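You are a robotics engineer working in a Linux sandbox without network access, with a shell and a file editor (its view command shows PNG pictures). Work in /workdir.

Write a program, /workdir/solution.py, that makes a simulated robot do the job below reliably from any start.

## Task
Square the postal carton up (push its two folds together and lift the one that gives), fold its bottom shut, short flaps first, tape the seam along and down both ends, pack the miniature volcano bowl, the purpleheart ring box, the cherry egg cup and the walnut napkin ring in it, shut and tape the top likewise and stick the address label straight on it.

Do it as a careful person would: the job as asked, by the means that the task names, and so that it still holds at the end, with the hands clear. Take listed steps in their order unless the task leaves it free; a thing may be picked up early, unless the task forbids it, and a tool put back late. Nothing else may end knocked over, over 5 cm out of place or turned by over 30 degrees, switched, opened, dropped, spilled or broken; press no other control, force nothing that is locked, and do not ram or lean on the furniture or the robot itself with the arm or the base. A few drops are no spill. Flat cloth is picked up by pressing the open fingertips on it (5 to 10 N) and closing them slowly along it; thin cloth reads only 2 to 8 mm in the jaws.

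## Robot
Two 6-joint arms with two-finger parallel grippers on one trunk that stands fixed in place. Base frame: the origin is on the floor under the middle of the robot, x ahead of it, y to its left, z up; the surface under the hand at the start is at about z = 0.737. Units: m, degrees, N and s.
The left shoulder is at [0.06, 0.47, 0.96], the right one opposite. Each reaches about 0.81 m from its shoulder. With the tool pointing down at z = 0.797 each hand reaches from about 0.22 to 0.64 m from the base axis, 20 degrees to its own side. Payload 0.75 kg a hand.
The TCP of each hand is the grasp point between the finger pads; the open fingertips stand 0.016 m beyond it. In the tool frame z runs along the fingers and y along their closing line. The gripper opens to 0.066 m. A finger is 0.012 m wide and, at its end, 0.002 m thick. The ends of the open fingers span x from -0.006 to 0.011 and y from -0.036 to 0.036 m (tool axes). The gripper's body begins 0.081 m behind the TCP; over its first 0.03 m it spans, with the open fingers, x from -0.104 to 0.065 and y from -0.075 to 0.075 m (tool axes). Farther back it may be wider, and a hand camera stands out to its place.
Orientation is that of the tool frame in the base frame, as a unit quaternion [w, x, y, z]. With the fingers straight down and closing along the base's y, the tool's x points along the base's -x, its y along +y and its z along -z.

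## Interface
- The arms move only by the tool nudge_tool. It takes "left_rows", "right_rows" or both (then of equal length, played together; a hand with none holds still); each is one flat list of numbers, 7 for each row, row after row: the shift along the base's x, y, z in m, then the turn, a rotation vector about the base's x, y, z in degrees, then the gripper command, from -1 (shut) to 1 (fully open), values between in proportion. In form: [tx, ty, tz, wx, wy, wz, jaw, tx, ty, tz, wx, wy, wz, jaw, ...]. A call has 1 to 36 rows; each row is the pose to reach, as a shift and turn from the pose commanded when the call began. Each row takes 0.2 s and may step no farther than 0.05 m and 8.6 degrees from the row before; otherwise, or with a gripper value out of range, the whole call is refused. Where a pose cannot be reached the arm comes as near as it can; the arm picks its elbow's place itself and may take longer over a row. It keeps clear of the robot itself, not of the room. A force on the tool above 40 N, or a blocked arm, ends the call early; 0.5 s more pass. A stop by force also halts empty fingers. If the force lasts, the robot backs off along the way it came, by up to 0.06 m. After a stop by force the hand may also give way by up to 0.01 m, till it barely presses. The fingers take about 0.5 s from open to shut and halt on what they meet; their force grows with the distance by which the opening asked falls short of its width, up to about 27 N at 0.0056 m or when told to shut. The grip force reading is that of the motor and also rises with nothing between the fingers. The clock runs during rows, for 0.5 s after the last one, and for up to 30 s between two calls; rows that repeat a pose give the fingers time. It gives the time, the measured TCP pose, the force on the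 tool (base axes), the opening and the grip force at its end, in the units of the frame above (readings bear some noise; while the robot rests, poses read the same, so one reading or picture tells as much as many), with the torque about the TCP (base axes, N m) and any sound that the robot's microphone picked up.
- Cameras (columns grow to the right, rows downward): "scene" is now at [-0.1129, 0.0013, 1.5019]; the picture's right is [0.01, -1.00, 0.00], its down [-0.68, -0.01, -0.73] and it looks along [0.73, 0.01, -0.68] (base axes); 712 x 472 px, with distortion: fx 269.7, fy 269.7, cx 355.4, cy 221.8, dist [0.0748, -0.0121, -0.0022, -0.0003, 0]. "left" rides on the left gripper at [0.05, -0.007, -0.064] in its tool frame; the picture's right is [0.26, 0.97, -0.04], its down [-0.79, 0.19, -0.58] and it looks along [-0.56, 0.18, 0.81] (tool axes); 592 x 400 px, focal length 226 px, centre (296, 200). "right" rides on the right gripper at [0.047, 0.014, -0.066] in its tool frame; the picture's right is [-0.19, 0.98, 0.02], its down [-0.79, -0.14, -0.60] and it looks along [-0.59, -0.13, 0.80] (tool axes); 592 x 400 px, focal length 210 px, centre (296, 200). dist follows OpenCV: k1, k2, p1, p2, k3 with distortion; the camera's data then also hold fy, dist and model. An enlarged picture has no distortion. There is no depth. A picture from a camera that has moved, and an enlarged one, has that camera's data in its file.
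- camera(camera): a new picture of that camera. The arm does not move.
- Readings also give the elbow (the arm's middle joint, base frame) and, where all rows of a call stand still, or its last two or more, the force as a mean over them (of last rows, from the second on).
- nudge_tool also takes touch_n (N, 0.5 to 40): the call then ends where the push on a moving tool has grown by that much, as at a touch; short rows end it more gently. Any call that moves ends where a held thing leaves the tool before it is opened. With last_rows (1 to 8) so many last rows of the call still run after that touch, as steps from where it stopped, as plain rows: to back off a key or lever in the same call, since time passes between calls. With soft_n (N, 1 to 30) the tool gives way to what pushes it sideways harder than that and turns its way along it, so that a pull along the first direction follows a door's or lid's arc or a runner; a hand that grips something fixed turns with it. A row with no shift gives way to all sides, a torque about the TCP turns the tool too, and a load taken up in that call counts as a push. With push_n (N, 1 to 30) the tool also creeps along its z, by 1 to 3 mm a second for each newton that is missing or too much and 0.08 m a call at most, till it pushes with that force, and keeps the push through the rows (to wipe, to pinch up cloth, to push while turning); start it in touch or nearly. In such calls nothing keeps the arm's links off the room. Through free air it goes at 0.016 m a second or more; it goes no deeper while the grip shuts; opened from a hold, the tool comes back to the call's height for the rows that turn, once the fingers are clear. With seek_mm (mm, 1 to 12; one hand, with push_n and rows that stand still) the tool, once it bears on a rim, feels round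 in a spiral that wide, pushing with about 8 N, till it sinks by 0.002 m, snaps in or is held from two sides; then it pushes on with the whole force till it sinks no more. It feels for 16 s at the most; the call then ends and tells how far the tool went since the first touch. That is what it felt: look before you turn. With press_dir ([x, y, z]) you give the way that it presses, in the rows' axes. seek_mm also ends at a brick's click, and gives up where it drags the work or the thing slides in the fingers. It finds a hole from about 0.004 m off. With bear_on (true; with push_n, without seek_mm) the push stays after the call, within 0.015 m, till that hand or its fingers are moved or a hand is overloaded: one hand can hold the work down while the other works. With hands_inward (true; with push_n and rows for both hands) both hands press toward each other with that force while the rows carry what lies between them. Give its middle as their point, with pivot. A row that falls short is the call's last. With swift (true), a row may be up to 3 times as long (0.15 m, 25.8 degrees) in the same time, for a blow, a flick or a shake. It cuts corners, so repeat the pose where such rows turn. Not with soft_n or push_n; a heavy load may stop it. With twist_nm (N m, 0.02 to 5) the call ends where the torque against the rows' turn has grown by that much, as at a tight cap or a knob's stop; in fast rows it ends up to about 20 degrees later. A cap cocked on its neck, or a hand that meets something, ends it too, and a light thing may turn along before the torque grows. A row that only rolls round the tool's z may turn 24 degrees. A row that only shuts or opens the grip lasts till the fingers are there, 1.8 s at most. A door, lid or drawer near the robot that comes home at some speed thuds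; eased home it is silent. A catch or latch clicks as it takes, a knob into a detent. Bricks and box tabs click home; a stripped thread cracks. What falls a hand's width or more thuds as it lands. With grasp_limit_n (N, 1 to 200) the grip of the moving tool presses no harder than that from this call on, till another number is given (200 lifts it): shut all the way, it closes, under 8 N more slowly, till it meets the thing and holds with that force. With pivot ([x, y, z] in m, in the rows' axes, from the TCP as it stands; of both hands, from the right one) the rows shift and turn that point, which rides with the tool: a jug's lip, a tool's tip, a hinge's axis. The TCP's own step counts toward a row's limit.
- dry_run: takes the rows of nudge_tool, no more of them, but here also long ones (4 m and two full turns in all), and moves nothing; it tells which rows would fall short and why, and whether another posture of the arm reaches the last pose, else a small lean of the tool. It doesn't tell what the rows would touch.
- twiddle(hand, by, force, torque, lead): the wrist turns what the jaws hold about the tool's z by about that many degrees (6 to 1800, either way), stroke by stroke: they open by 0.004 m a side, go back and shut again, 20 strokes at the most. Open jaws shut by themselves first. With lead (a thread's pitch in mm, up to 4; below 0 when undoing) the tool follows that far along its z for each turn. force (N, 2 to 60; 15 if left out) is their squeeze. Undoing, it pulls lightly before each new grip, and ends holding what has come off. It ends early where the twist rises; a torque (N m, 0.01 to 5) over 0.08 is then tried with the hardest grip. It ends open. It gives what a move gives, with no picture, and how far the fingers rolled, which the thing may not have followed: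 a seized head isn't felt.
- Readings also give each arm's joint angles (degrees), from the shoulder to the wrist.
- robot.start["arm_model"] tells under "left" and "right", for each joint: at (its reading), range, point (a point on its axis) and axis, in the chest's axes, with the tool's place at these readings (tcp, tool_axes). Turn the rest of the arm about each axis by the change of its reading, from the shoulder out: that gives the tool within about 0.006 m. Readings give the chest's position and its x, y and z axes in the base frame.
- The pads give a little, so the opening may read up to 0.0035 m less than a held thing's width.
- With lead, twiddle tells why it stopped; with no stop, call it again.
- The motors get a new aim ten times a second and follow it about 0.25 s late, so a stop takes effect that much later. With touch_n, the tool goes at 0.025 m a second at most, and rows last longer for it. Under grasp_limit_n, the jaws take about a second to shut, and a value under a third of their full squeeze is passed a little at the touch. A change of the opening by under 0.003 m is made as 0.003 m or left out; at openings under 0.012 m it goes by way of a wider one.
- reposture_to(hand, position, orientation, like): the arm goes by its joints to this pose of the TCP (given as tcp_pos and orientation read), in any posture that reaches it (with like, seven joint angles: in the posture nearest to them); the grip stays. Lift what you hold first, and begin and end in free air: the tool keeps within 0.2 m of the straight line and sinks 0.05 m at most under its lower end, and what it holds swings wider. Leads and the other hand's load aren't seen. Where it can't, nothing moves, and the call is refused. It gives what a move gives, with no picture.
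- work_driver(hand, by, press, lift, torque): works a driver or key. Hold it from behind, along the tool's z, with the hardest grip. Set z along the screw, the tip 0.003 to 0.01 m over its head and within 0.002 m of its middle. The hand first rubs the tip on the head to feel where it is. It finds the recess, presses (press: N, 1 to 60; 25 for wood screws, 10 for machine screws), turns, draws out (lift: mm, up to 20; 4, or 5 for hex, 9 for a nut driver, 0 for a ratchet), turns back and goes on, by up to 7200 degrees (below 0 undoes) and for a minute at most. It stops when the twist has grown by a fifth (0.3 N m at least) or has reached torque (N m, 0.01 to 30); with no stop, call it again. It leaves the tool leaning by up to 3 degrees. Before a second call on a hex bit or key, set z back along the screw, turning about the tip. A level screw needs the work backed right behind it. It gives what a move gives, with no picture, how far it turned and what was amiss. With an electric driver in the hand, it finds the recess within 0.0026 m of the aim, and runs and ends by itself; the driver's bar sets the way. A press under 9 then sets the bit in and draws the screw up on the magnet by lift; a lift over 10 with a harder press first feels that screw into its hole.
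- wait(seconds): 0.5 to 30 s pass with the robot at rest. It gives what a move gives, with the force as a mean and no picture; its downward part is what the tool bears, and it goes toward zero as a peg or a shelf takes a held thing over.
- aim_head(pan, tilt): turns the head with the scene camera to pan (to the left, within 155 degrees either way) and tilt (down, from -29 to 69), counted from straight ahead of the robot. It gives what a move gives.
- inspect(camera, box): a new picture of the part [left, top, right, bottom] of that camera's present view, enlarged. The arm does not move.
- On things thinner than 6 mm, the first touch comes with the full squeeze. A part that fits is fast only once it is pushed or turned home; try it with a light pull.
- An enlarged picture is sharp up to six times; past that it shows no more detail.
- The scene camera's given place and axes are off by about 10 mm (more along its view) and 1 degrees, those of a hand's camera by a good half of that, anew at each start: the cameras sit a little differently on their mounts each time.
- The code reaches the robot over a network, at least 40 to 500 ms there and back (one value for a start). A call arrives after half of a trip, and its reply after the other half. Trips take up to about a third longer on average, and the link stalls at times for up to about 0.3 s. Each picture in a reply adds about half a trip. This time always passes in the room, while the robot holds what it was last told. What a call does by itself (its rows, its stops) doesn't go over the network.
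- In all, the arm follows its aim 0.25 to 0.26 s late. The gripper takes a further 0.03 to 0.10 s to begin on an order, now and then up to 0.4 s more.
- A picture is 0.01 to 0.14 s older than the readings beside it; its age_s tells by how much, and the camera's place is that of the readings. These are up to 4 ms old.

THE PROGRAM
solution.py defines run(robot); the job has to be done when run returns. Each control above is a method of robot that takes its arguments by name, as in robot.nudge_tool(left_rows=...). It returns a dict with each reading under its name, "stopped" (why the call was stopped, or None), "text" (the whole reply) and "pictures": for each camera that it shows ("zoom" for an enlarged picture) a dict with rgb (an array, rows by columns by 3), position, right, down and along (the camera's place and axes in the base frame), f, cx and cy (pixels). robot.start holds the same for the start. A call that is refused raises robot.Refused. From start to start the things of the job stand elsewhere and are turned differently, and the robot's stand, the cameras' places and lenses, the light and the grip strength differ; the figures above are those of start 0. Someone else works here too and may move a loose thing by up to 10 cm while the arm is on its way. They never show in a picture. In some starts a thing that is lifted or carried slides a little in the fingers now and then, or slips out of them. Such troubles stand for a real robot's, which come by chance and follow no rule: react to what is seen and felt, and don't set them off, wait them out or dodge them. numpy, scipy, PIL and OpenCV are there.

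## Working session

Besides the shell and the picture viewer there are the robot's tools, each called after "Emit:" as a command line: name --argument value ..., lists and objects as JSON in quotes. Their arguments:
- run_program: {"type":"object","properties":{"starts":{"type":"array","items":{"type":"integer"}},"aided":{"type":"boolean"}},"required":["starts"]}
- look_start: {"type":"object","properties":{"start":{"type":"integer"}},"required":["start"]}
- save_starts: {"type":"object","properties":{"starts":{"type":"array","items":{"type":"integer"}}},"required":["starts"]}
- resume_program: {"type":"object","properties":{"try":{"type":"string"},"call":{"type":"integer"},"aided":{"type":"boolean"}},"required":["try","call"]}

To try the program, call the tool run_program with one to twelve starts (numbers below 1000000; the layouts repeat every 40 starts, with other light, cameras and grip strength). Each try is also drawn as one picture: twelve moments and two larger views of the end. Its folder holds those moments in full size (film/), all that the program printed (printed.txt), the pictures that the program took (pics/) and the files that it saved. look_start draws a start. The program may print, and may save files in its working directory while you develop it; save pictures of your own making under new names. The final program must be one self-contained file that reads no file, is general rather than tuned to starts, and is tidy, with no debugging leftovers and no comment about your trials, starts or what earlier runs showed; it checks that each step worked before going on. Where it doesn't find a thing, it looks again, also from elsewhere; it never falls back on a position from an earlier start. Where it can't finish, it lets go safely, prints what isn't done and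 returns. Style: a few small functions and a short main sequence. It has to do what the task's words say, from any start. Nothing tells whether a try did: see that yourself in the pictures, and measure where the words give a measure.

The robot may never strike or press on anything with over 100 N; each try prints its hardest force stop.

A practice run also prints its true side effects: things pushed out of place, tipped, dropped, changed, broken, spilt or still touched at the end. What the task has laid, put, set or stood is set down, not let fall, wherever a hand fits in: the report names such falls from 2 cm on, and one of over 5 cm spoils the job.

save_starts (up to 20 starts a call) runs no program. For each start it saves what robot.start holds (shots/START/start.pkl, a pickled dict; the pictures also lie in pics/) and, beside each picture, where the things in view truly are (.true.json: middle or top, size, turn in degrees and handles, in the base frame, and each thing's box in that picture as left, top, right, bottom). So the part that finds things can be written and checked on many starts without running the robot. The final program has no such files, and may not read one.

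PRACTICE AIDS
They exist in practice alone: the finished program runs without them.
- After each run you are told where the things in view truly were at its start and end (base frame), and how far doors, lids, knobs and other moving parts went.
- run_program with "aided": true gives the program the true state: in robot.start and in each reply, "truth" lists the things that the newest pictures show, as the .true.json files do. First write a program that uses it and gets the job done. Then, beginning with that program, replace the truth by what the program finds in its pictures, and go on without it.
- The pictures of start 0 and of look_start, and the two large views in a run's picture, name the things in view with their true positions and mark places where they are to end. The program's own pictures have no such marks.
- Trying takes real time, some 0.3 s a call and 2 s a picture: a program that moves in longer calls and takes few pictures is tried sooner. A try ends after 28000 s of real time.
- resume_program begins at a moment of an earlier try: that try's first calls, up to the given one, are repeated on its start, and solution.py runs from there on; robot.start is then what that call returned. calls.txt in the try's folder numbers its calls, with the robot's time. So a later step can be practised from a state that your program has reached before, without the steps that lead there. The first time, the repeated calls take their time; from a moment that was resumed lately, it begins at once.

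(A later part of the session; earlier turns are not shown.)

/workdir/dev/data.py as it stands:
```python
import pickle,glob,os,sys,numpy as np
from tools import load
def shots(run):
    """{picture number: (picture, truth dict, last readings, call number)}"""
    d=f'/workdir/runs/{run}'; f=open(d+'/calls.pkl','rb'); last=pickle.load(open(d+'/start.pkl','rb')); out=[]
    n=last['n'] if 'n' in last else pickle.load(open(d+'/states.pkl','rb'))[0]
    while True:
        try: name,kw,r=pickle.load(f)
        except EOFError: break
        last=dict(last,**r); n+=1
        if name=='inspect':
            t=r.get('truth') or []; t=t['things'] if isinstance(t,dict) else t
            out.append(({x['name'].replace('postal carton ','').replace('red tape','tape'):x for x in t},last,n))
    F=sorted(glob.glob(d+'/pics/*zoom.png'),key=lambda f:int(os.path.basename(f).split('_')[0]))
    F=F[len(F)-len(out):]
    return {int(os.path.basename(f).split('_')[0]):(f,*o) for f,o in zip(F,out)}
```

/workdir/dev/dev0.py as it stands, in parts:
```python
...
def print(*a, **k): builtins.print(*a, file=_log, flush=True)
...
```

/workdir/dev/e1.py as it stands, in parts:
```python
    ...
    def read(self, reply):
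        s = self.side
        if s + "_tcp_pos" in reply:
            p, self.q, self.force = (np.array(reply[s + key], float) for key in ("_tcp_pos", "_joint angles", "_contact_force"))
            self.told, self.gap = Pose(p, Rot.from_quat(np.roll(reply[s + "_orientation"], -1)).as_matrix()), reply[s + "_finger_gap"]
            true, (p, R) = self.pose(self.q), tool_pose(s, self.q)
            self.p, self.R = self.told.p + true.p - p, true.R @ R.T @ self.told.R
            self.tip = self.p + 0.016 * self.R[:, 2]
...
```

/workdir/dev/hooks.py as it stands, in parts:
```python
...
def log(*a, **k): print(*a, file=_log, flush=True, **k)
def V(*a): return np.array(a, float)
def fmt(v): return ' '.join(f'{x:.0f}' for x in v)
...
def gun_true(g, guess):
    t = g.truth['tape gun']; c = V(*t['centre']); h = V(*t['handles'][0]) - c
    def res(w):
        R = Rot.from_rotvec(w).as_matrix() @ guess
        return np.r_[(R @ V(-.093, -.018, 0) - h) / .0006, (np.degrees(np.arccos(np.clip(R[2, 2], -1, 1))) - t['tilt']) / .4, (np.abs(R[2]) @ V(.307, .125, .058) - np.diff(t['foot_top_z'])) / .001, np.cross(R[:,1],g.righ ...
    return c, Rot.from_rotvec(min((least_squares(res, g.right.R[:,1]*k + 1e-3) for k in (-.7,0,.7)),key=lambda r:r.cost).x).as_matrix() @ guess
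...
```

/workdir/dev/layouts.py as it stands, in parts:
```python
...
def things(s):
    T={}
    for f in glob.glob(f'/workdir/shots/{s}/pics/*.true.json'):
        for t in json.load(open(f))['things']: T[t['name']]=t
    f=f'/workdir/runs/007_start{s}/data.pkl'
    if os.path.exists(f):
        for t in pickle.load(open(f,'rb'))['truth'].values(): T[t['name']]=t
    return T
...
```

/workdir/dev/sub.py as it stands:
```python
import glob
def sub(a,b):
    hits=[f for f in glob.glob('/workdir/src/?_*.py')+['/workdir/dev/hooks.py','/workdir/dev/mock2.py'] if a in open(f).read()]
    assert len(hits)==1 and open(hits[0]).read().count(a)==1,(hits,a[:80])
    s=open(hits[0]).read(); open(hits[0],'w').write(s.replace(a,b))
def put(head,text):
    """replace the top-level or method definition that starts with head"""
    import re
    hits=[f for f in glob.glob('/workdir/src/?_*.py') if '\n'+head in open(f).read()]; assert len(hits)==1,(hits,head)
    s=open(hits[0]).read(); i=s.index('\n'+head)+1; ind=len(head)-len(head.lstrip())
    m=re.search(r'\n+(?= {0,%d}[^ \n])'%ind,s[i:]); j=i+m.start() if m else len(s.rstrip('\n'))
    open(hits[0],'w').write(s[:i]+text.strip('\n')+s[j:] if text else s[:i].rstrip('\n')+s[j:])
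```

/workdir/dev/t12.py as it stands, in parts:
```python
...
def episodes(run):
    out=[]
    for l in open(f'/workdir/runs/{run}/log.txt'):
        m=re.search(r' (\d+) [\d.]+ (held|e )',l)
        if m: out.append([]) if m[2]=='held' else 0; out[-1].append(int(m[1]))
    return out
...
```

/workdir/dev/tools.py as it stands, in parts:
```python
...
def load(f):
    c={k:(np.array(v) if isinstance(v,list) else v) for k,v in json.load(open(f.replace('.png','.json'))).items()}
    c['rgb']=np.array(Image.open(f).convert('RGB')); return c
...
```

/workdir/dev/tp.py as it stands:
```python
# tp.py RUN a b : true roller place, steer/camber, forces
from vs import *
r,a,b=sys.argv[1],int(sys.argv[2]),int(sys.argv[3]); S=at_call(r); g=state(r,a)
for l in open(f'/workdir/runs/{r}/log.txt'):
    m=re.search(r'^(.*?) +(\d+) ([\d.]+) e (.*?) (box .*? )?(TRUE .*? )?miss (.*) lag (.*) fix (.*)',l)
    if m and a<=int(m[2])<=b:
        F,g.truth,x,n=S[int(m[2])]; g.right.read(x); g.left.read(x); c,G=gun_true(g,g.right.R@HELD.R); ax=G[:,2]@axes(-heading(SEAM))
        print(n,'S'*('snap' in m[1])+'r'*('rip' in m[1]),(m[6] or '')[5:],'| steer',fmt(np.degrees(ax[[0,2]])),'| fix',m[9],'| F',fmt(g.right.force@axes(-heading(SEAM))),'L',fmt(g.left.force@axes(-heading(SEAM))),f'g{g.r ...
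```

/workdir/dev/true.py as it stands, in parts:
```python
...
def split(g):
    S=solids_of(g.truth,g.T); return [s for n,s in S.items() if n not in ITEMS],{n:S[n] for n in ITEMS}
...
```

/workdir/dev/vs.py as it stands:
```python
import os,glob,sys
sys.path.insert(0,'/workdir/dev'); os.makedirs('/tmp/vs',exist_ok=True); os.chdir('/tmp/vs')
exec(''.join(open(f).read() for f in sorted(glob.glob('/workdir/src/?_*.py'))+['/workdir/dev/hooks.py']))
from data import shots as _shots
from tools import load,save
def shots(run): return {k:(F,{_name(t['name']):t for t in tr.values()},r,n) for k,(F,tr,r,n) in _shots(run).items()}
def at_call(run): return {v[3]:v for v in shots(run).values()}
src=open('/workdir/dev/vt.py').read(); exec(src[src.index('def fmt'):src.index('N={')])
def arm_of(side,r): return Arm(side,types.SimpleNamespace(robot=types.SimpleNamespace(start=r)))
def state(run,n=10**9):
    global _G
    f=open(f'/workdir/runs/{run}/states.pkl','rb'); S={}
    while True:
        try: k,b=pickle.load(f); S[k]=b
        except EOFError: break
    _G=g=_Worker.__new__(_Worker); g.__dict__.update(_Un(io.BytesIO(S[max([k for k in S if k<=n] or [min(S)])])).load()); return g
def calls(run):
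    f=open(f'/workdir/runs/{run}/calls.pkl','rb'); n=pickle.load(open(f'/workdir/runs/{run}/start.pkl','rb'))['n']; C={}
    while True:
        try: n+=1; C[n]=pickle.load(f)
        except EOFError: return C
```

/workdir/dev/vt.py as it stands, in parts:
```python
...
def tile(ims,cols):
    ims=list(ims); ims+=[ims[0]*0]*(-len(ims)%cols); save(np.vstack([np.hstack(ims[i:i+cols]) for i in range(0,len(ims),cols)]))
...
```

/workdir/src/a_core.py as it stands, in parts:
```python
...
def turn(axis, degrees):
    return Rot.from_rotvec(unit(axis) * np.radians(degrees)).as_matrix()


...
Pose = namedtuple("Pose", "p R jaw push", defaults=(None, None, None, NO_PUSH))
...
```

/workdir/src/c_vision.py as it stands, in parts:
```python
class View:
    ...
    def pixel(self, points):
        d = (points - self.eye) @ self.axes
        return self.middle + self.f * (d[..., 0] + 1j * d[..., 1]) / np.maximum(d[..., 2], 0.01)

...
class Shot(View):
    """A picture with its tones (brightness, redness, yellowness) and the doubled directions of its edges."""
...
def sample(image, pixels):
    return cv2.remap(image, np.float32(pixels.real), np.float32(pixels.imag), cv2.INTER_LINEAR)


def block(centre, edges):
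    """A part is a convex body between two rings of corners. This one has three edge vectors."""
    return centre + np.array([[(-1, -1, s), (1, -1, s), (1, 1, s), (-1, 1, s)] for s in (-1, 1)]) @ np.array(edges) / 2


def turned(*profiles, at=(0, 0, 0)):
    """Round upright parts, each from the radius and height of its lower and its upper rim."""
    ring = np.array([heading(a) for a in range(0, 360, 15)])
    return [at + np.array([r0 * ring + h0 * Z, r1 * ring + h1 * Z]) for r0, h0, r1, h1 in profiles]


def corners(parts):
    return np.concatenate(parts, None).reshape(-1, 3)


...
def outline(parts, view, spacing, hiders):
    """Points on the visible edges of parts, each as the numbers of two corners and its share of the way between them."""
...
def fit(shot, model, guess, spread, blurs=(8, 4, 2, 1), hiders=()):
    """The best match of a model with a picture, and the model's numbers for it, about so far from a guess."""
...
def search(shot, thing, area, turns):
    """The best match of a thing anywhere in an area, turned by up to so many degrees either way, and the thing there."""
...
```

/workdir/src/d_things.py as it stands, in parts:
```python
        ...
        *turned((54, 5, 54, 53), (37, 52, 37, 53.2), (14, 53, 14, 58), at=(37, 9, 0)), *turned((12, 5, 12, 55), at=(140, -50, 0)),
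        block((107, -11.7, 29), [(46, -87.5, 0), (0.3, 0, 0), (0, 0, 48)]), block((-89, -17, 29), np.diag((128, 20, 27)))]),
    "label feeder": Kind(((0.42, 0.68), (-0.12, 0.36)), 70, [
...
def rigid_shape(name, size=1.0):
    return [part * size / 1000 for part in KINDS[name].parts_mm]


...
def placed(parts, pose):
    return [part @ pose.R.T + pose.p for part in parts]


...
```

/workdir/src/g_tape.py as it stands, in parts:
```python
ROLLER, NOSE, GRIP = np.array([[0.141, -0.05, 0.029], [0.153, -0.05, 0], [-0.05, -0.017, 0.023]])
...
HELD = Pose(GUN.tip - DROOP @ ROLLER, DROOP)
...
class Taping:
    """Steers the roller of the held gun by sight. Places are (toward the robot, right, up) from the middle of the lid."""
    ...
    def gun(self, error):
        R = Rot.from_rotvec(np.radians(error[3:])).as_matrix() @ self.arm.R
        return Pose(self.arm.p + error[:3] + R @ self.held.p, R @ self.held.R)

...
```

View /workdir/pics/m.png

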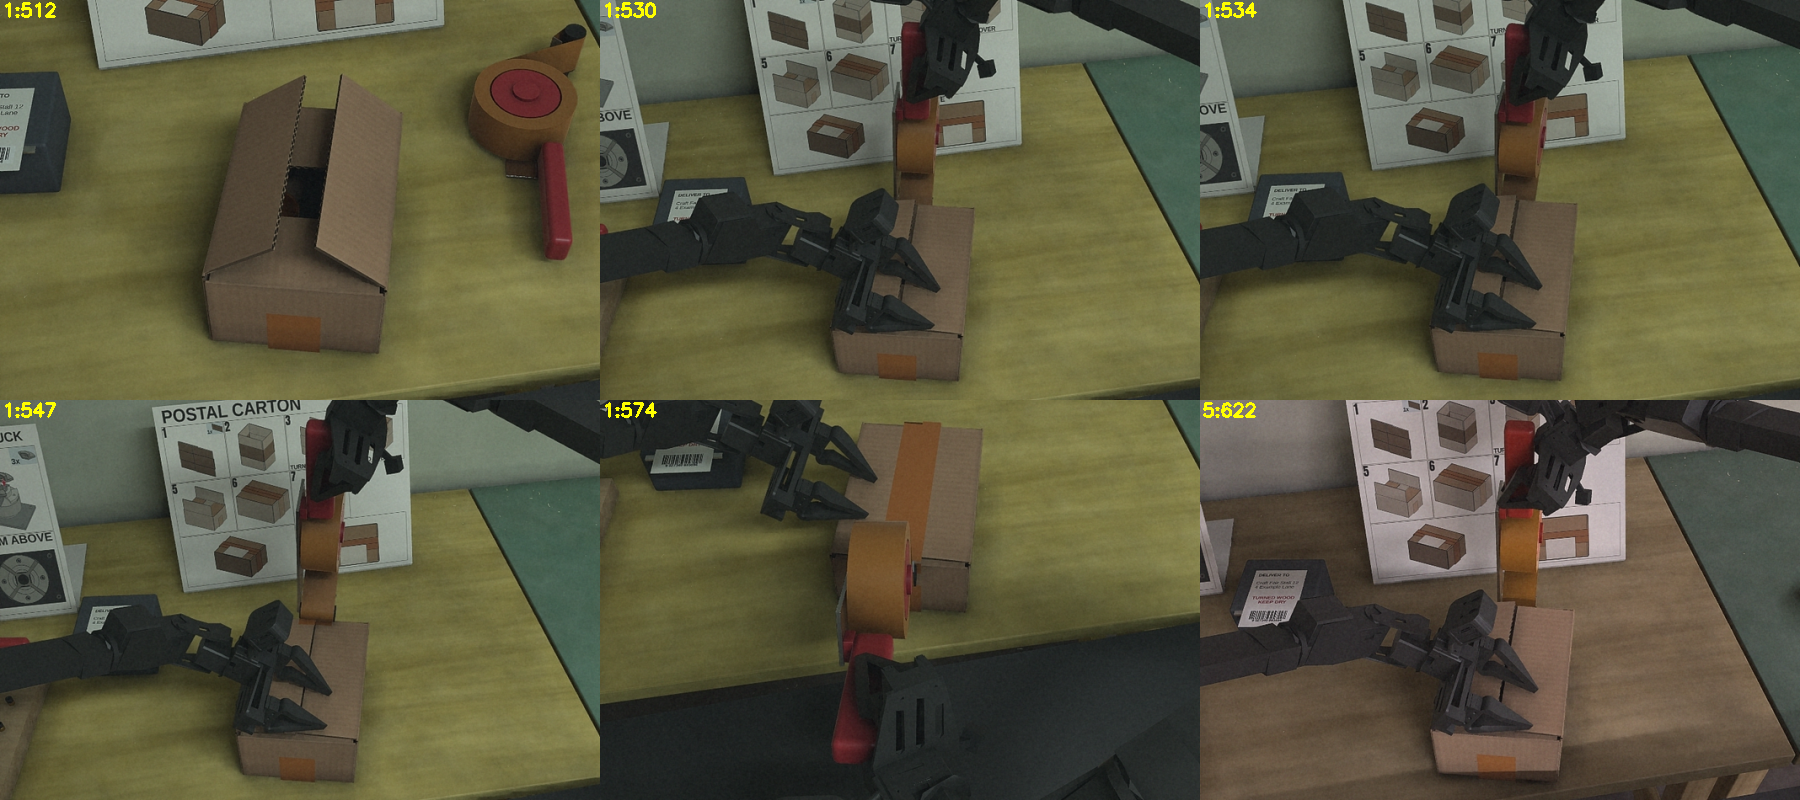

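```bash
cd /workdir/dev && cat > og.py <<'EOF'
# og.py RUN:n,n : gun model at true pose (yellow)
from vs import *
ims=[]
for a in sys.argv[1:]:
    run,ns=a.split(':'); S=at_call(run); L=open(f'/workdir/runs/{run}/log.txt').read(); gauge=np.r_[np.median(np.array(re.findall(r'carton .* \| e (-?\d+) (-?\d+)',L),float),0),float(re.search(r'table e (.*)',L)[1])]/1000
    for n in map(int,ns.split(',')):
        g=state(run,n); F,g.truth,r,_=S[n]; g.right.read(r); sh=Shot(load(F),g.head.error)
        if g.right.gap<.03: c,G=gun_true(g,g.right.R@HELD.R)
        else: t=g.truth['tape gun']; c,G=V(*t['centre']),turn(Z,t['yaw'])
        P=placed(rigid_shape('tape gun'),Pose(c-G@(.029*Z)+gauge,G)); k=3
        im=cv2.resize(np.uint8(255*(sh.rgb/255.)**.7),None,fx=k,fy=k,interpolation=cv2.INTER_CUBIC)
        a_,b,t=outline(P,sh,3,()); px=sh.pixel(corners(P))
        for p in (px[a_]+t*(px[b]-px[a_])+.5+.5j)*k: cv2.circle(im,(round(p.real),round(p.imag)),1,(0,255,255),-1)
        cx,cy=int((px.real.min()+px.real.max())/2*k),int((px.imag.min()+px.imag.max())/2*k); im=np.pad(im,((600,600),(600,600),(0,0)))[cy+600-520:cy+600+520,cx+600-220:cx+600+220]
        ims.append(np.ascontiguousarray(im))
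tile(ims,4)
EOF
grep -A6 "== 13 tape" ../runs/083_start1/log.txt | cut -c1-100; python3 og.py 083_start1:513,524,547,574
```

```text
== 13 tape #0 call 512 t 942 cpu 95
  513 tape gun 0.72 491 -382 -16 | e -4 -0 yaw -17
  516 tape gun 0.65 491 -382 -16 | e -4 -0 yaw -17
  523 0.67 held 111 44 175 rot -1 -12 -3 e 6 -1 4
  527 carton 0.33 401 -101 -17 89 82 91 90 89 | e -2 -0 yaw -18 tilt 90 a 88 bb90 bl90 tb90 tf79 tl9
  530 0.55 e 2 6 -3 box 2 0 -6 TRUE -136 -13 -57 miss -1 -5 -2 lag -0 -0 -1 fix 1 5 2
  532 0.56 e 2 4 -3 box 2 1 -6 TRUE -137 -9 -54 miss -2 -3 1 lag -1 -2 -0 fix 3 8 1Traceback (most recent call last):
  File "/workdir/dev/og.py", line 7, in <module>
    g=state(run,n); F,g.truth,r,_=S[n]; g.right.read(r); sh=Shot(load(F),g.head.error)
                                  ~^^^
KeyError: 524
```

```bash
cd /workdir/dev && python3 og.py 083_start1:523,530,547,574
```

```text
(no output)
```

View /workdir/pics/m.png

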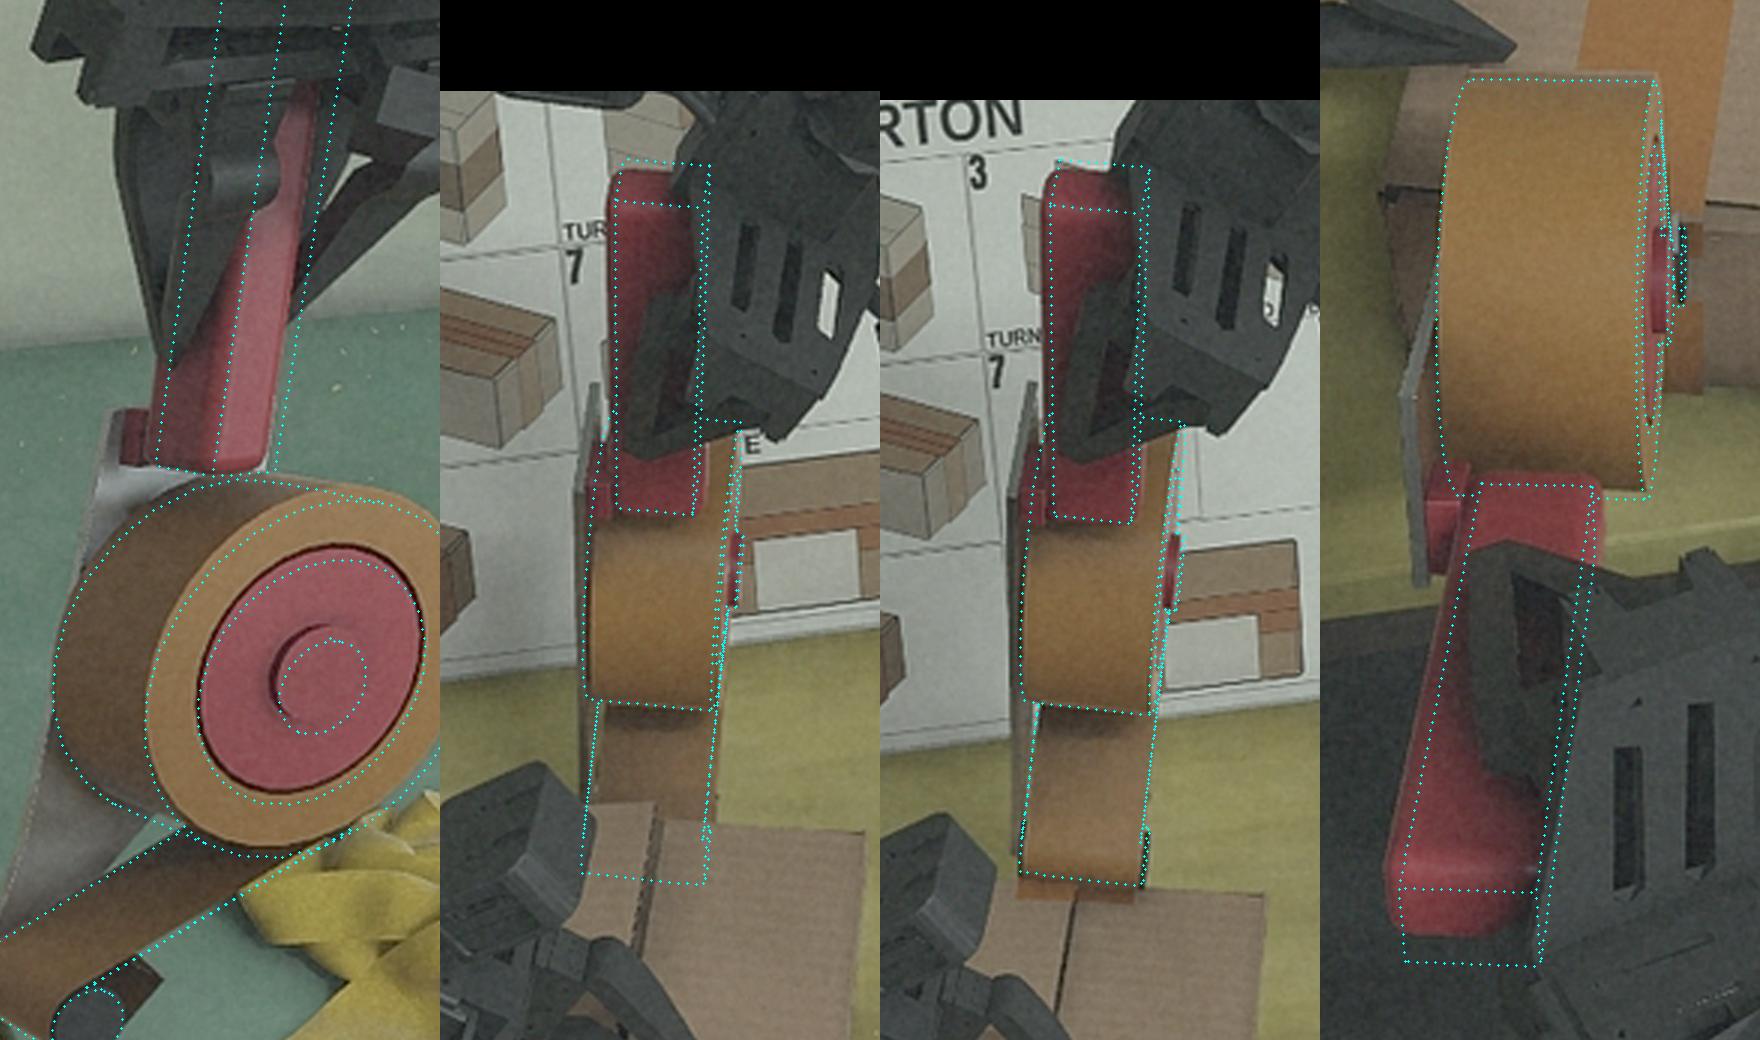

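```bash
cd /workdir/dev && cat > x2.py <<'EOF'
from vs import *
E,VAR,R=pickle.load(open('/tmp/t13.pkl','rb')); k=int(sys.argv[1]) if len(sys.argv)>1 else 0
for (r,e),res in zip(E,R):
    a=res[k]; print(r[9:],e[0],'far',fmt(a[a[:,0]==1][:,2]),'| near',fmt(a[a[:,0]==3][:,2]))
EOF
python3 x2.py; cat > x3.py <<'EOF'
from vs import *
ims=[]
for run,n in (('083_start1',513),('083_start1',523),('083_start23',202)):
    S=at_call(run); L=open(f'/workdir/runs/{run}/log.txt').read(); g=state(run,n); F,g.truth,r,_=S[n]; g.right.read(r); sh=Shot(load(F),g.head.error)
    if g.right.gap<.03:
        t=Taping.__new__(Taping); t.arm,t.held=g.right,HELD; P=t.gun(fit(sh,t.model,np.zeros(6),(.003,.003,.003,8,8,8),(16,8,4,2,1))[1])
    else: P=g.things['tape gun'].pose
    u,v=np.meshgrid(np.arange(-170,170,.25),np.arange(75,-75,-.25)); pts=P.p+np.dstack([u,v,0*u+3])/1000@P.R.T
    im=np.ascontiguousarray(np.uint8(255*(sample(sh.rgb,sh.pixel(pts))/255.)**.6))
    for x in range(-160,170,20): cv2.putText(im,str(x),((x+170)*4-10,12),0,.4,(255,255,0)); [cv2.circle(im,((x+170)*4,(75-y)*4),1,(0,255,255),-1) for y in range(-60,70,20)]
    ims.append(im)
cv2.imwrite('/workdir/pics/m.png',cv2.resize(np.vstack(ims)[...,::-1],None,fx=.75,fy=.75))
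EOF
python3 x3.py
```

```text
1 243 far 1 1 1 0 -1 | near 3 0 1 1 3 1 1
1 523 far 5 4 5 3 4 3 | near 2 2 0 0 1 1 1
5 295 far 4 4 4 2 3 4 | near -3 -2 -4 -2 -7 -2
5 615 far 2 3 2 4 6 5 4 5 | near 
5 695 far 4 3 2 2 4 4 4 1 0 2 0 -5 2 2 1 | near 
5 781 far 4 4 -3 4 5 | near -3 -6 -3 3 1 -1 -1
14 235 far -2 1 -1 -1 -1 | near -5 -4 -4 4 5 8 9
14 525 far 3 0 4 4 4 3 5 | near 2 1 0 2 -1 1 1
23 212 far 3 4 4 4 3 3 | near -7 -5 -2 -2 -3 -3 0
23 494 far 5 3 3 5 4 | near 2 2 -0 1 0 2 1
2 273 far 5 1 -0 1 3 1 2 | near 3 -3 -1 -1 -6 -1 -0 -1 -1 -2
2 365 far 4 2 4 3 2 2 | near 2 -3 -4 -7 -5 -5 -6
2 445 far 4 2 2 4 3 4 3 | near 3 -5 -4 -3 -20 -19 -24
```

View /workdir/pics/m.png

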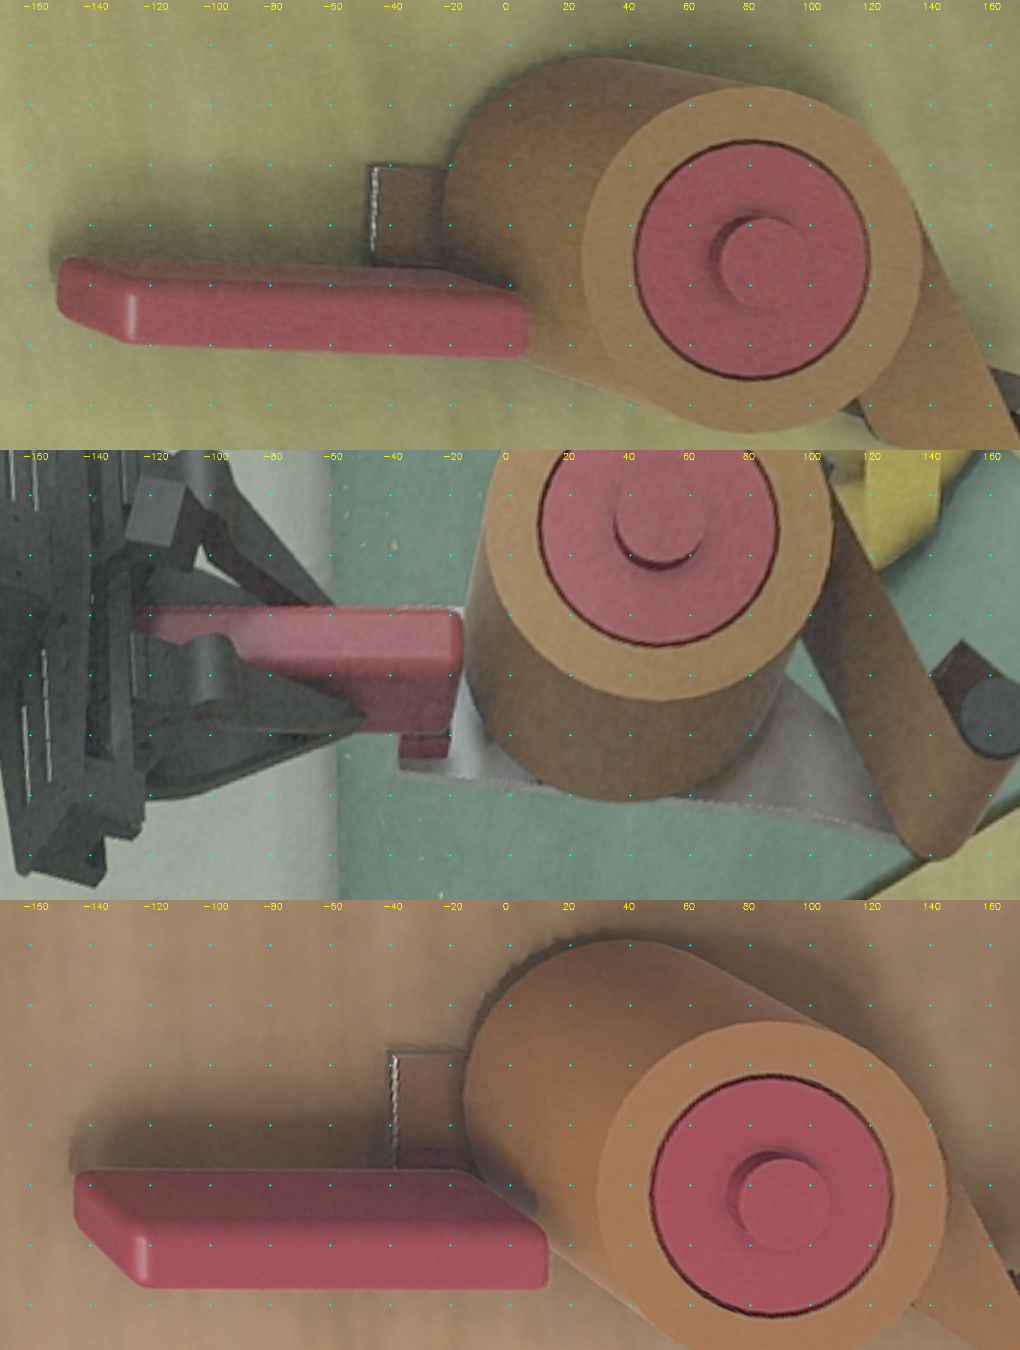

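```bash
cd /workdir/dev && python3 - <<'EOF'
from sub import *
sub("""block((-89, -17, 29), np.diag((128, 20, 27)))]),""","""block((-87.5, -17, 29), np.diag((125, 20, 27))),
        np.array([[(-38, -32, z), (140, -54, z), (70, 23, z), (-38, 23, z)] for z in (0.0, 3.0)])]),""")
EOF
export OMP_NUM_THREADS=1; python3 t13.py "[(.003,4,4,4,8,8,8,1,2),(.002,3,4,2.5,8,8,8,1,2),(.002,2,5,3,8,8,8,0,2)]" 083_start1 083_start5 083_start14 083_start23 083_start2; python3 x2.py 0; python3 x2.py 2
```

```text
(0.003, 4, 4, 4, 8, 8, 8, 1, 2)
   0 13 mean 2.8 3.2 2.6 sd 2.6 2.0 2.9 max 6 6 9
   1 88 mean -7.4 3.2 0.3 sd 10.2 1.5 3.5 max 39 6 17
   2 152 mean -1.0 3.2 -0.7 sd 2.0 1.7 1.6 max 10 7 7
   3 79 mean 1.1 -1.8 2.4 sd 2.7 5.1 1.8 max 7 22 8
(0.002, 3, 4, 2.5, 8, 8, 8, 1, 2)
   0 13 mean 2.8 3.2 2.6 sd 2.6 2.0 2.9 max 6 6 9
   1 88 mean -5.3 3.4 -0.6 sd 6.7 1.3 1.9 max 33 6 5
   2 152 mean -1.0 3.2 -0.7 sd 2.0 1.7 1.4 max 9 7 5
   3 79 mean 0.4 -1.8 1.8 sd 2.2 5.0 1.7 max 6 22 7
(0.002, 2, 5, 3, 8, 8, 8, 0, 2)
   0 13 mean 2.8 3.2 2.6 sd 2.6 2.0 2.9 max 6 6 9
   1 88 mean -5.9 3.3 -0.4 sd 7.8 1.4 2.2 max 34 6 8
   2 152 mean -0.6 3.2 -0.4 sd 2.0 1.7 1.5 max 6 7 5
   3 79 mean -1.0 2.2 3.3 sd 3.9 6.4 7.0 max 15 28 34
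1 243 far 3 2 4 2 2 | near 3 0 -2 0 2 1 1
1 523 far 6 4 5 3 4 4 | near 1 2 0 -0 1 1 1
5 295 far 4 4 4 3 4 3 | near -5 -5 -4 -4 -6 -2
5 615 far 2 2 1 4 4 -1 4 6 | near 
5 695 far 4 3 3 3 4 4 4 2 1 2 1 -2 3 4 4 | near 
5 781 far 3 4 3 5 5 | near -1 -5 -3 -18 -2 -1 -1
14 235 far 1 1 1 -0 0 | near -2 -6 -3 4 5 7 7
14 525 far 3 0 2 4 5 4 6 | near 1 1 0 2 -0 0 1
23 212 far 4 4 4 4 4 4 | near -4 -2 -2 -3 -3 -2 -0
23 494 far 2 3 4 5 5 | near 2 1 -0 1 1 2 1
2 273 far 5 3 2 4 3 2 2 | near 4 -5 -0 -1 -5 -1 -0 -1 -1 -2
2 365 far 0 3 4 4 3 3 | near 2 -3 -3 -7 -5 -5 -2
2 445 far 5 4 2 4 4 4 4 | near 3 -8 -3 -4 -19 -19 -22
1 243 far 2 2 2 2 1 | near 2 -0 -2 0 1 1 1
1 523 far 5 4 5 4 4 4 | near 1 2 0 -0 1 1 1
5 295 far 4 4 5 3 4 4 | near -6 -3 -3 -1 1 3
5 615 far 2 2 4 4 5 5 5 6 | near 
5 695 far 4 3 3 3 4 4 4 2 1 3 2 -1 3 3 2 | near 
5 781 far 4 4 3 4 5 | near -5 -4 -2 1 7 1 2
14 235 far 1 1 0 -0 -0 | near -3 -4 -3 3 4 7 8
14 525 far 3 2 3 4 5 4 6 | near 1 1 1 2 5 2 2
23 212 far 3 4 4 4 4 4 | near -4 -2 -1 -1 -3 -2 0
23 494 far 1 3 3 5 5 | near 2 1 0 1 1 2 2
2 273 far 5 3 2 4 3 2 2 | near 4 -0 0 -1 0 0 27 28 6 5
2 365 far 4 3 4 3 3 4 | near 2 -3 -5 -6 9 11 19
2 445 far 5 4 3 4 4 4 4 | near 4 4 -2 0 6 18 23
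```

```bash
cd /workdir/dev && cat > lat.py <<'EOF'
# lat.py RUNS : per taping episode: (seen - true) lateral by phase, true lateral, snaps
import re,sys,numpy as np
for r in sys.argv[1:]:
    E=[]
    for l in open(f'/workdir/runs/{r}/log.txt'):
        if ' held ' in l: E.append([]); continue
        m=re.search(r'^(.*?) +(\d+) ([\d.]+) e (.*?) box (.*?) TRUE (.*?) miss (.*) lag (.*) fix (.*)',l)
        if m:
            e,b,T,M=[np.array(m[k].split(),float) for k in(4,5,6,7)]
            E[-1].append((0 if T[0]<-112 and T[2]<0 else 3 if T[0]>112 else 1 if T[0]<-20 else 2,M[1]-T[1],T[1],e[1],b[1],'snap' in m[1],int(m[2])))
    for A in map(np.array,E):
        if len(A): print(r[9:],int(A[0,6]),*(f"| {np.median(a[:,1]):+.0f} (g{np.median(a[:,3]):+.0f} b{np.median(a[:,4]):+.0f}): "+' '.join(f"{'S'*int(v[5])}{v[2]:.0f}" for v in a) for a in (A[A[:,0]==p] for p in range(4)) if len(a)))
EOF
python3 lat.py 083_start{0,1,2,5,14,23,28} 082_start{3,9}
```

```text
0 260 | +4 (g+4 b+1): -6 -6 -6 -5 -4 -4 | +2 (g+2 b+2): 1 -1 0 -2 -1 -2 | +1 (g+3 b+2): -0 -0 -1 -0 -1 -0 | -4 (g-2 b+2): 4 4 9 3 6 11 11
1 250 | +3 (g+2 b+0): -4 -5 -5 -2 0 | +2 (g+2 b+0): -5 -1 -1 -5 -4 -2 | +1 (g+2 b+0): 0 1 -2 -1 -1 -0 | +0 (g+2 b+1): -1 2 -7 2 2 -1 1
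1 530 | +6 (g+4 b+0): -13 -9 -11 S-6 -2 -5 | +3 (g+2 b+1): -3 -4 -0 -1 | +2 (g+4 b+1): -6 -5 -3 -3 1 -4 -1 0 | -1 (g+2 b+1): 4 -0 -5 2 -1 -0 S1
2 280 | +4 (g+6 b+5): -7 -11 3 1 -4 -3 -3 | +2 (g+6 b+5): -5 -5 1 -2 1 1 | +2 (g+7 b+5): 0 0 -4 -3 -0 | -3 (g+4 b+5): 5 S6 0 2 30 9 11 S10 10 17
2 372 | +4 (g+7 b+5): -5 -7 -6 -2 -3 -4 | +3 (g+8 b+4): -7 -4 -3 -5 -2 -3 | +3 (g+8 b+5): -2 -2 -1 -3 -3 | -6 (g+0 b+5): 3 6 8 7 25 23 12
2 452 | +5 (g+8 b+4): -4 -11 3 -1 -5 -6 -3 | +2 (g+7 b+4): -2 -5 1 -1 -2 -2 0 | +2 (g+7 b+5): 1 1 -2 -0 -1 -16 | -6 (g-2 b+5): 2 30 11 2 6 15 19
5 302 | +3 (g+4 b+1): -9 -5 -6 0 0 -0 | +2 (g+2 b+1): -1 -3 -0 -7 -1 0 | +2 (g+3 b+1): -0 0 -2 -2 -2 -2 | -2 (g-2 b+0): 3 3 5 9 13 13
5 622 | +5 (g+5 b+0): -8 -0 -2 1 -9 S-10 -7 -5 | +4 (g+5 b+1): -1 -1 -4 -2 -4 5 9 | +2 (g+2 b+1): 8 8 11 24 29 28
5 702 | +6 (g+3 b+0): -8 -2 2 -3 S-5 -4 -8 -38 -34 -70 -36 -44 S-41 11 -1 13 | +19 (g+2 b-3): -0 -0 -37
5 788 | +2 (g+4 b+1): -4 -1 -3 -8 -3 | +2 (g+2 b+1): -7 3 -3 4 -1 -8 -3 0 | +2 (g+3 b+1): -2 -2 -2 -1 -1 -0 | -3 (g+0 b+1): 4 17 12 15 13 10 8
14 242 | +2 (g-4 b-4): -2 -3 -4 -2 -2 | +1 (g-3 b-3): -3 -1 -7 4 2 1 0 | +0 (g-2 b-3): -1 -1 -0 1 -0 0 | +3 (g+0 b-3): 3 10 5 -2 4 4 -1
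14 532 | +5 (g+1 b-4): -6 2 -0 -1 S-14 -9 -3 | +5 (g+2 b-2): -7 -4 6 -17 -1 -7 -7 -5 | +6 (g+3 b-2): -5 -8 -7 -4 -5 -4 | +0 (g-2 b-2): 2 1 7 -3 27 12 S0
23 219 | +5 (g+2 b-2): -9 -5 -4 -4 -4 -4 | +2 (g-1 b-2): -6 -2 -3 -3 -2 -1 | +3 (g+1 b-2): -2 -2 -3 -3 -1 -3 | -6 (g-5 b-2): 4 9 15 3 4 5 4
23 501 | +6 (g+2 b-1): -9 S-5 S-1 -7 -6 | +4 (g+2 b-1): -3 -1 -9 -4 -1 | +4 (g+4 b-1): -2 -2 -6 -4 -4 -2 | -2 (g+0 b-1): 2 1 10 2 5 2 S2
28 219 | +5 (g+7 b+3): -10 -7 -8 -3 -2 | +3 (g+6 b+3): -4 -13 6 1 -10 -4 1 | +3 (g+6 b+3): -1 -1 -1 -5 -7 -2 | -4 (g+1 b+4): 5 12 10 10 2 4 4 1
3 240 | +2 (g-2 b+0): -9 -3 -0 -1 0 -4 | +0 (g-1 b+0): 1 -0 -4 1 1 1 2 | +0 (g+0 b+0): 1 1 2 3 -1 0 | -4 (g-4 b+0): 1 5 7 5 6 6
3 521 | +1 (g+0 b+0): 0 0 S4 2 | +2 (g+2 b+0): -4 -3 -3 -3 -5 -2 -2 | +2 (g+2 b+0): -1 0 -1 -2 -1 -0 | -2 (g+1 b+0): 3 2 13 -1 5 6 S6
9 238 | +4 (g-3 b-4): -9 -8 -3 -2 -3 | +2 (g-5 b-5): -1 -1 0 0 -0 -1 | +0 (g-3 b-5): -2 -2 -1 0 1 1 | -3 (g-6 b-5): 2 7 5 16 -2 6 6 6
9 520 | +5 (g-2 b-5): -4 -10 3 S-2 S-8 -7 -5 | +3 (g-2 b-4): 1 -5 -1 -7 -2 -2 | +2 (g-1 b-4): 1 1 -0 1 4 17 S4 | -2 (g-4 b-4): 12 7 16
```

```bash
cd /workdir/dev && cat > x3.py <<'EOF'
from vs import *
import multiprocessing as mp
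from t12 import episodes
def shape(hz,hh,hx,z0,z1,p0,p1,t0,t1):
    return [p/1000 for p in [*turned((54, z0, 54, z1), (37, 52, 37, z1+.2), (14, z1, 14, 58), at=(37, 9, 0)), *turned((12, 5, 12, 55), at=(140, -50, 0)),
        block((107, -11.7, (t0+t1)/2), [(46, -87.5, 0), (0.3, 0, 0), (0, 0, t1-t0)]), block(((hx-25)/2, -17, hz), np.diag((-25-hx, 20, hh))),
        np.array([[(-38, -32, z), (140, -54, z), (70, 23, z), (-38, 23, z)] for z in (p0,p1)])]]
def job(a):
    run,ep=a; S=at_call(run); g=state(run,ep[0]); out=[]
    L=open(f'/workdir/runs/{run}/log.txt').read(); gauge=np.r_[np.median(np.array(re.findall(r'carton .* \| e (-?\d+) (-?\d+)',L),float),0),float(re.search(r'table e (.*)',L)[1])]/1000
    for n in ep[9:20:3]:
        F,g.truth,r,_=S[n]; g.right.read(r); sh=Shot(load(F),g.head.error); c,G=gun_true(g,g.right.R@HELD.R)
        def model(x,y,z,a,b,c_,*own):
            R=Rot.from_rotvec(np.radians([a,b,c_])).as_matrix()@G; return placed(shape(*own[:3],29-own[3],29+own[3],*own[4:6],29-own[3],29+own[3]),Pose(c-R@(.029*Z)+gauge+(x,y,z),R))
        m,e=fit(sh,model,(0,0,0,0,0,0,29,27,-150,24,0,3),(.002,.002,.002,1,1,1,2,3,3,1,1,1),(4,2,1,1)); R=Rot.from_rotvec(np.radians(e[3:6])).as_matrix()@G
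        out.append(np.r_[m*100,e[6:],(e[:3]+(R-G)@(ROLLER-.029*Z))@G[:,2]*1000,e[:3]@G[:,2]*1000,e[3:6]@G])
    return np.array(out)
E=[(r,e) for r in ['083_start1','083_start14','083_start23','082_start3','082_start9'] for e in episodes(r)]
R=mp.Pool(2).map(job,E)
for r in R: print(fmt(np.median(r,0),1))
print(fmt(np.median(np.vstack(R),0),1)); print(at_call('083_start1')[513][1]['tape gun'])
EOF
OMP_NUM_THREADS=1 python3 x3.py
```

```text
67.2 29.2 31.3 -150.4 24.4 1.3 3.5 2.1 -0.8 -1.1 -0.8 0.3
55.8 27.1 26.6 -149.8 24.2 0.6 3.4 2.0 -0.3 -1.1 -0.5 -0.3
69.5 28.9 31.2 -149.8 24.2 0.6 3.6 0.8 -0.9 -1.2 -0.3 0.4
55.0 29.6 30.3 -149.2 23.8 0.5 3.8 5.3 0.0 -3.8 -0.8 0.4
67.4 28.9 30.7 -149.0 23.9 0.6 2.8 3.0 -0.3 -2.3 -0.5 0.4
61.6 28.7 30.9 -148.5 24.0 -0.0 3.2 4.8 0.9 -3.2 -0.6 0.6
73.9 29.3 30.7 -148.9 24.4 0.6 3.5 0.1 -1.0 -0.8 -0.2 0.6
69.0 29.2 31.0 -149.5 24.3 0.5 3.5 2.1 -0.4 -1.6 -0.5 0.2
66.6 28.7 30.6 -149.3 24.2 0.3 3.0 0.5 -1.0 -1.6 -0.2 0.5
61.7 29.1 30.3 -149.6 24.0 0.3 3.5 3.6 -0.6 -2.7 -0.7 0.4
65.9 29.1 30.8 -149.4 24.1 0.5 3.4 2.3 -0.5 -1.6 -0.5 0.4
{'name': 'red tape gun', 'centre': [0.495, -0.382, 0.771], 'size': [0.307, 0.125, 0.058], 'yaw': -17.0, 'tilt': 0, 'foot_top_z': [0.742, 0.8], 'handles': [[0.401, -0.372, 0.771]], 'n': 513}
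```

```bash
cd /workdir/dev && python3 - <<'EOF'
from sub import *
sub("""block((-87.5, -17, 29), np.diag((125, 20, 27))),""","""block((-87, -17, 29), np.diag((125, 20, 31))),""")
sub("for z in (0.0, 3.0)","for z in (0.4, 3.4)")
EOF
export OMP_NUM_THREADS=1; python3 t13.py "[(.002,3,4,2.5,8,8,8,1,2),(.002,5,5,2.5,8,8,8,1,2)]" 083_start1 083_start5 083_start14 083_start23 083_start2; python3 x2.py 1; python3 tp.py 083_start2 316 345 | cut -c1-100;  python3 tp.py 083_start2 408 425 | cut -c1-100; python3 tp.py 083_start28 258 280 | cut -c1-100
```

```text
(0.002, 3, 4, 2.5, 8, 8, 8, 1, 2)
   0 13 mean 2.5 3.6 2.3 sd 2.3 1.8 2.7 max 5 5 8
   1 88 mean -4.6 3.4 -0.7 sd 7.0 1.4 1.9 max 38 6 8
   2 152 mean -0.5 3.1 -0.6 sd 1.9 1.7 1.4 max 7 7 5
   3 79 mean -0.4 -1.6 2.0 sd 1.9 4.4 1.8 max 5 23 6
(0.002, 5, 5, 2.5, 8, 8, 8, 1, 2)
   0 13 mean 2.5 3.6 2.3 sd 2.3 1.8 2.7 max 5 5 8
   1 88 mean -4.5 3.5 -0.6 sd 7.5 1.4 2.1 max 38 6 8
   2 152 mean -0.5 3.1 -0.7 sd 1.8 1.7 1.4 max 6 7 5
   3 79 mean -0.3 -1.4 1.6 sd 1.7 3.9 1.5 max 4 23 5
1 243 far 2 2 3 2 1 | near 1 -1 -2 -1 1 0 -0
1 523 far 4 4 5 2 3 3 | near 1 2 -0 -0 1 1 -0
5 295 far 5 5 5 3 4 4 | near -3 -3 -1 -1 -3 -1
5 615 far 2 -1 4 6 5 5 5 6 | near 
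5 695 far 5 4 2 2 4 4 4 2 1 3 2 3 2 2 3 | near 
5 781 far 4 4 3 4 5 | near -2 -2 -2 -2 -2 -1 -1
14 235 far 1 2 1 0 0 | near -3 -6 -3 1 2 4 1
14 525 far 6 2 4 4 5 4 6 | near 1 1 0 3 -0 0 0
23 212 far 4 4 4 5 4 4 | near -3 -2 -1 -2 -3 -2 -0
23 494 far 6 4 4 6 5 | near 2 1 0 1 0 2 1
2 273 far 6 3 2 3 3 1 2 | near 3 -1 -0 -1 -7 -1 0 -0 -1 -1
2 365 far 4 3 5 4 3 3 | near 2 -3 -4 -4 -5 -4 -5
2 445 far 5 4 2 4 4 4 4 | near 3 -6 -3 -4 -4 -20 -23
316 r 48 -3 13  | steer 7 1 | fix -19 -8 5 | F -4 -5 6 L 2 -2 17 g22 
318 r 74 -0 13  | steer 6 2 | fix -19 -8 5 | F -3 -4 6 L 2 -1 18 g22 
320 r 114 5 8  | steer 8 3 | fix -28 -13 3 | F -1 -3 -1 L 2 -1 18 g22 
324 Sr 121 6 -19  | steer 3 -4 | fix -19 -16 11 | F 1 -1 -1 L -4 2 18 g22 
326  125 0 -10  | steer 3 -4 | fix -12 -14 9 | F -3 4 -4 L -2 1 18 g22 
328  134 2 -11  | steer 3 -4 | fix -14 -13 10 | F -4 4 -3 L -4 1 19 g22 
330 r 125 30 -20  | steer 18 -7 | fix -21 -42 20 | F 8 -5 -6 L -3 1 18 g24 
333  124 9 -17  | steer 19 -6 | fix -29 -48 25 | F 6 -3 -5 L -3 2 19 g25 
336  126 11 -19  | steer 22 -4 | fix -38 -57 32 | F 7 -5 -5 L -2 1 18 g26 
338 S 125 10 -33  | steer 24 -3 | fix -44 -61 35 | F 5 1 -1 L -2 1 18 g27 
340  126 10 -33  | steer 25 -2 | fix -45 -66 29 | F 8 -1 4 L -2 1 17 g26 
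342  128 17 -63  | steer 28 -0 | fix -49 -76 33 | F 7 -0 -0 L -3 1 17 g26 
408 r 114 3 7  | steer 8 2 | fix -26 -3 -6 | F -1 -2 -3 L 2 -1 18 g22 
412 r 121 6 -23  | steer 1 -4 | fix -14 -4 8 | F 1 -0 -1 L -4 2 18 g22 
414  131 8 -10  | steer 1 -4 | fix -7 -6 9 | F -0 0 -7 L -2 1 18 g22 
416 r 121 7 -7  | steer 5 -5 | fix -20 -12 12 | F 6 -5 -6 L -3 1 18 g23 
418 r 125 25 -37  | steer 16 -7 | fix -26 -24 22 | F 5 -0 -2 L -3 1 18 g24 
420  126 23 -51  | steer 19 -6 | fix -33 -36 29 | F 3 5 -3 L -2 1 18 g25 
422  125 12 -64  | steer 20 -5 | fix -40 -38 33 | F 2 5 -2 L -3 2 18 g26 
261  121 5 -7  | steer -4 -4 | fix -9 4 -3 | F 1 0 -1 L -0 1 19 g22 
263  126 12 -14  | steer -3 -4 | fix -10 -0 -3 | F -1 -1 -2 L 1 1 19 g22 
265  124 10 -13  | steer -3 -4 | fix -5 -1 -3 | F -2 5 -4 L -1 1 19 g22 
267 r 121 10 -15  | steer 0 -3 | fix -12 -13 5 | F 8 -4 -5 L -1 0 19 g22 
270  121 2 -18  | steer 1 -5 | fix -17 -12 9 | F 10 -5 -6 L -1 1 20 g23 
272 r 122 4 -31  | steer 1 -5 | fix -17 -12 11 | F 8 0 -1 L -1 -0 19 g23 
274 r 120 4 -44  | steer 1 -5 | fix -17 -13 12 | F 7 1 -1 L -1 1 20 g23 
276  121 1 -60  | steer 1 -5 | fix -18 -14 12 | F 6 0 -2 L -1 0 20 g23 
```

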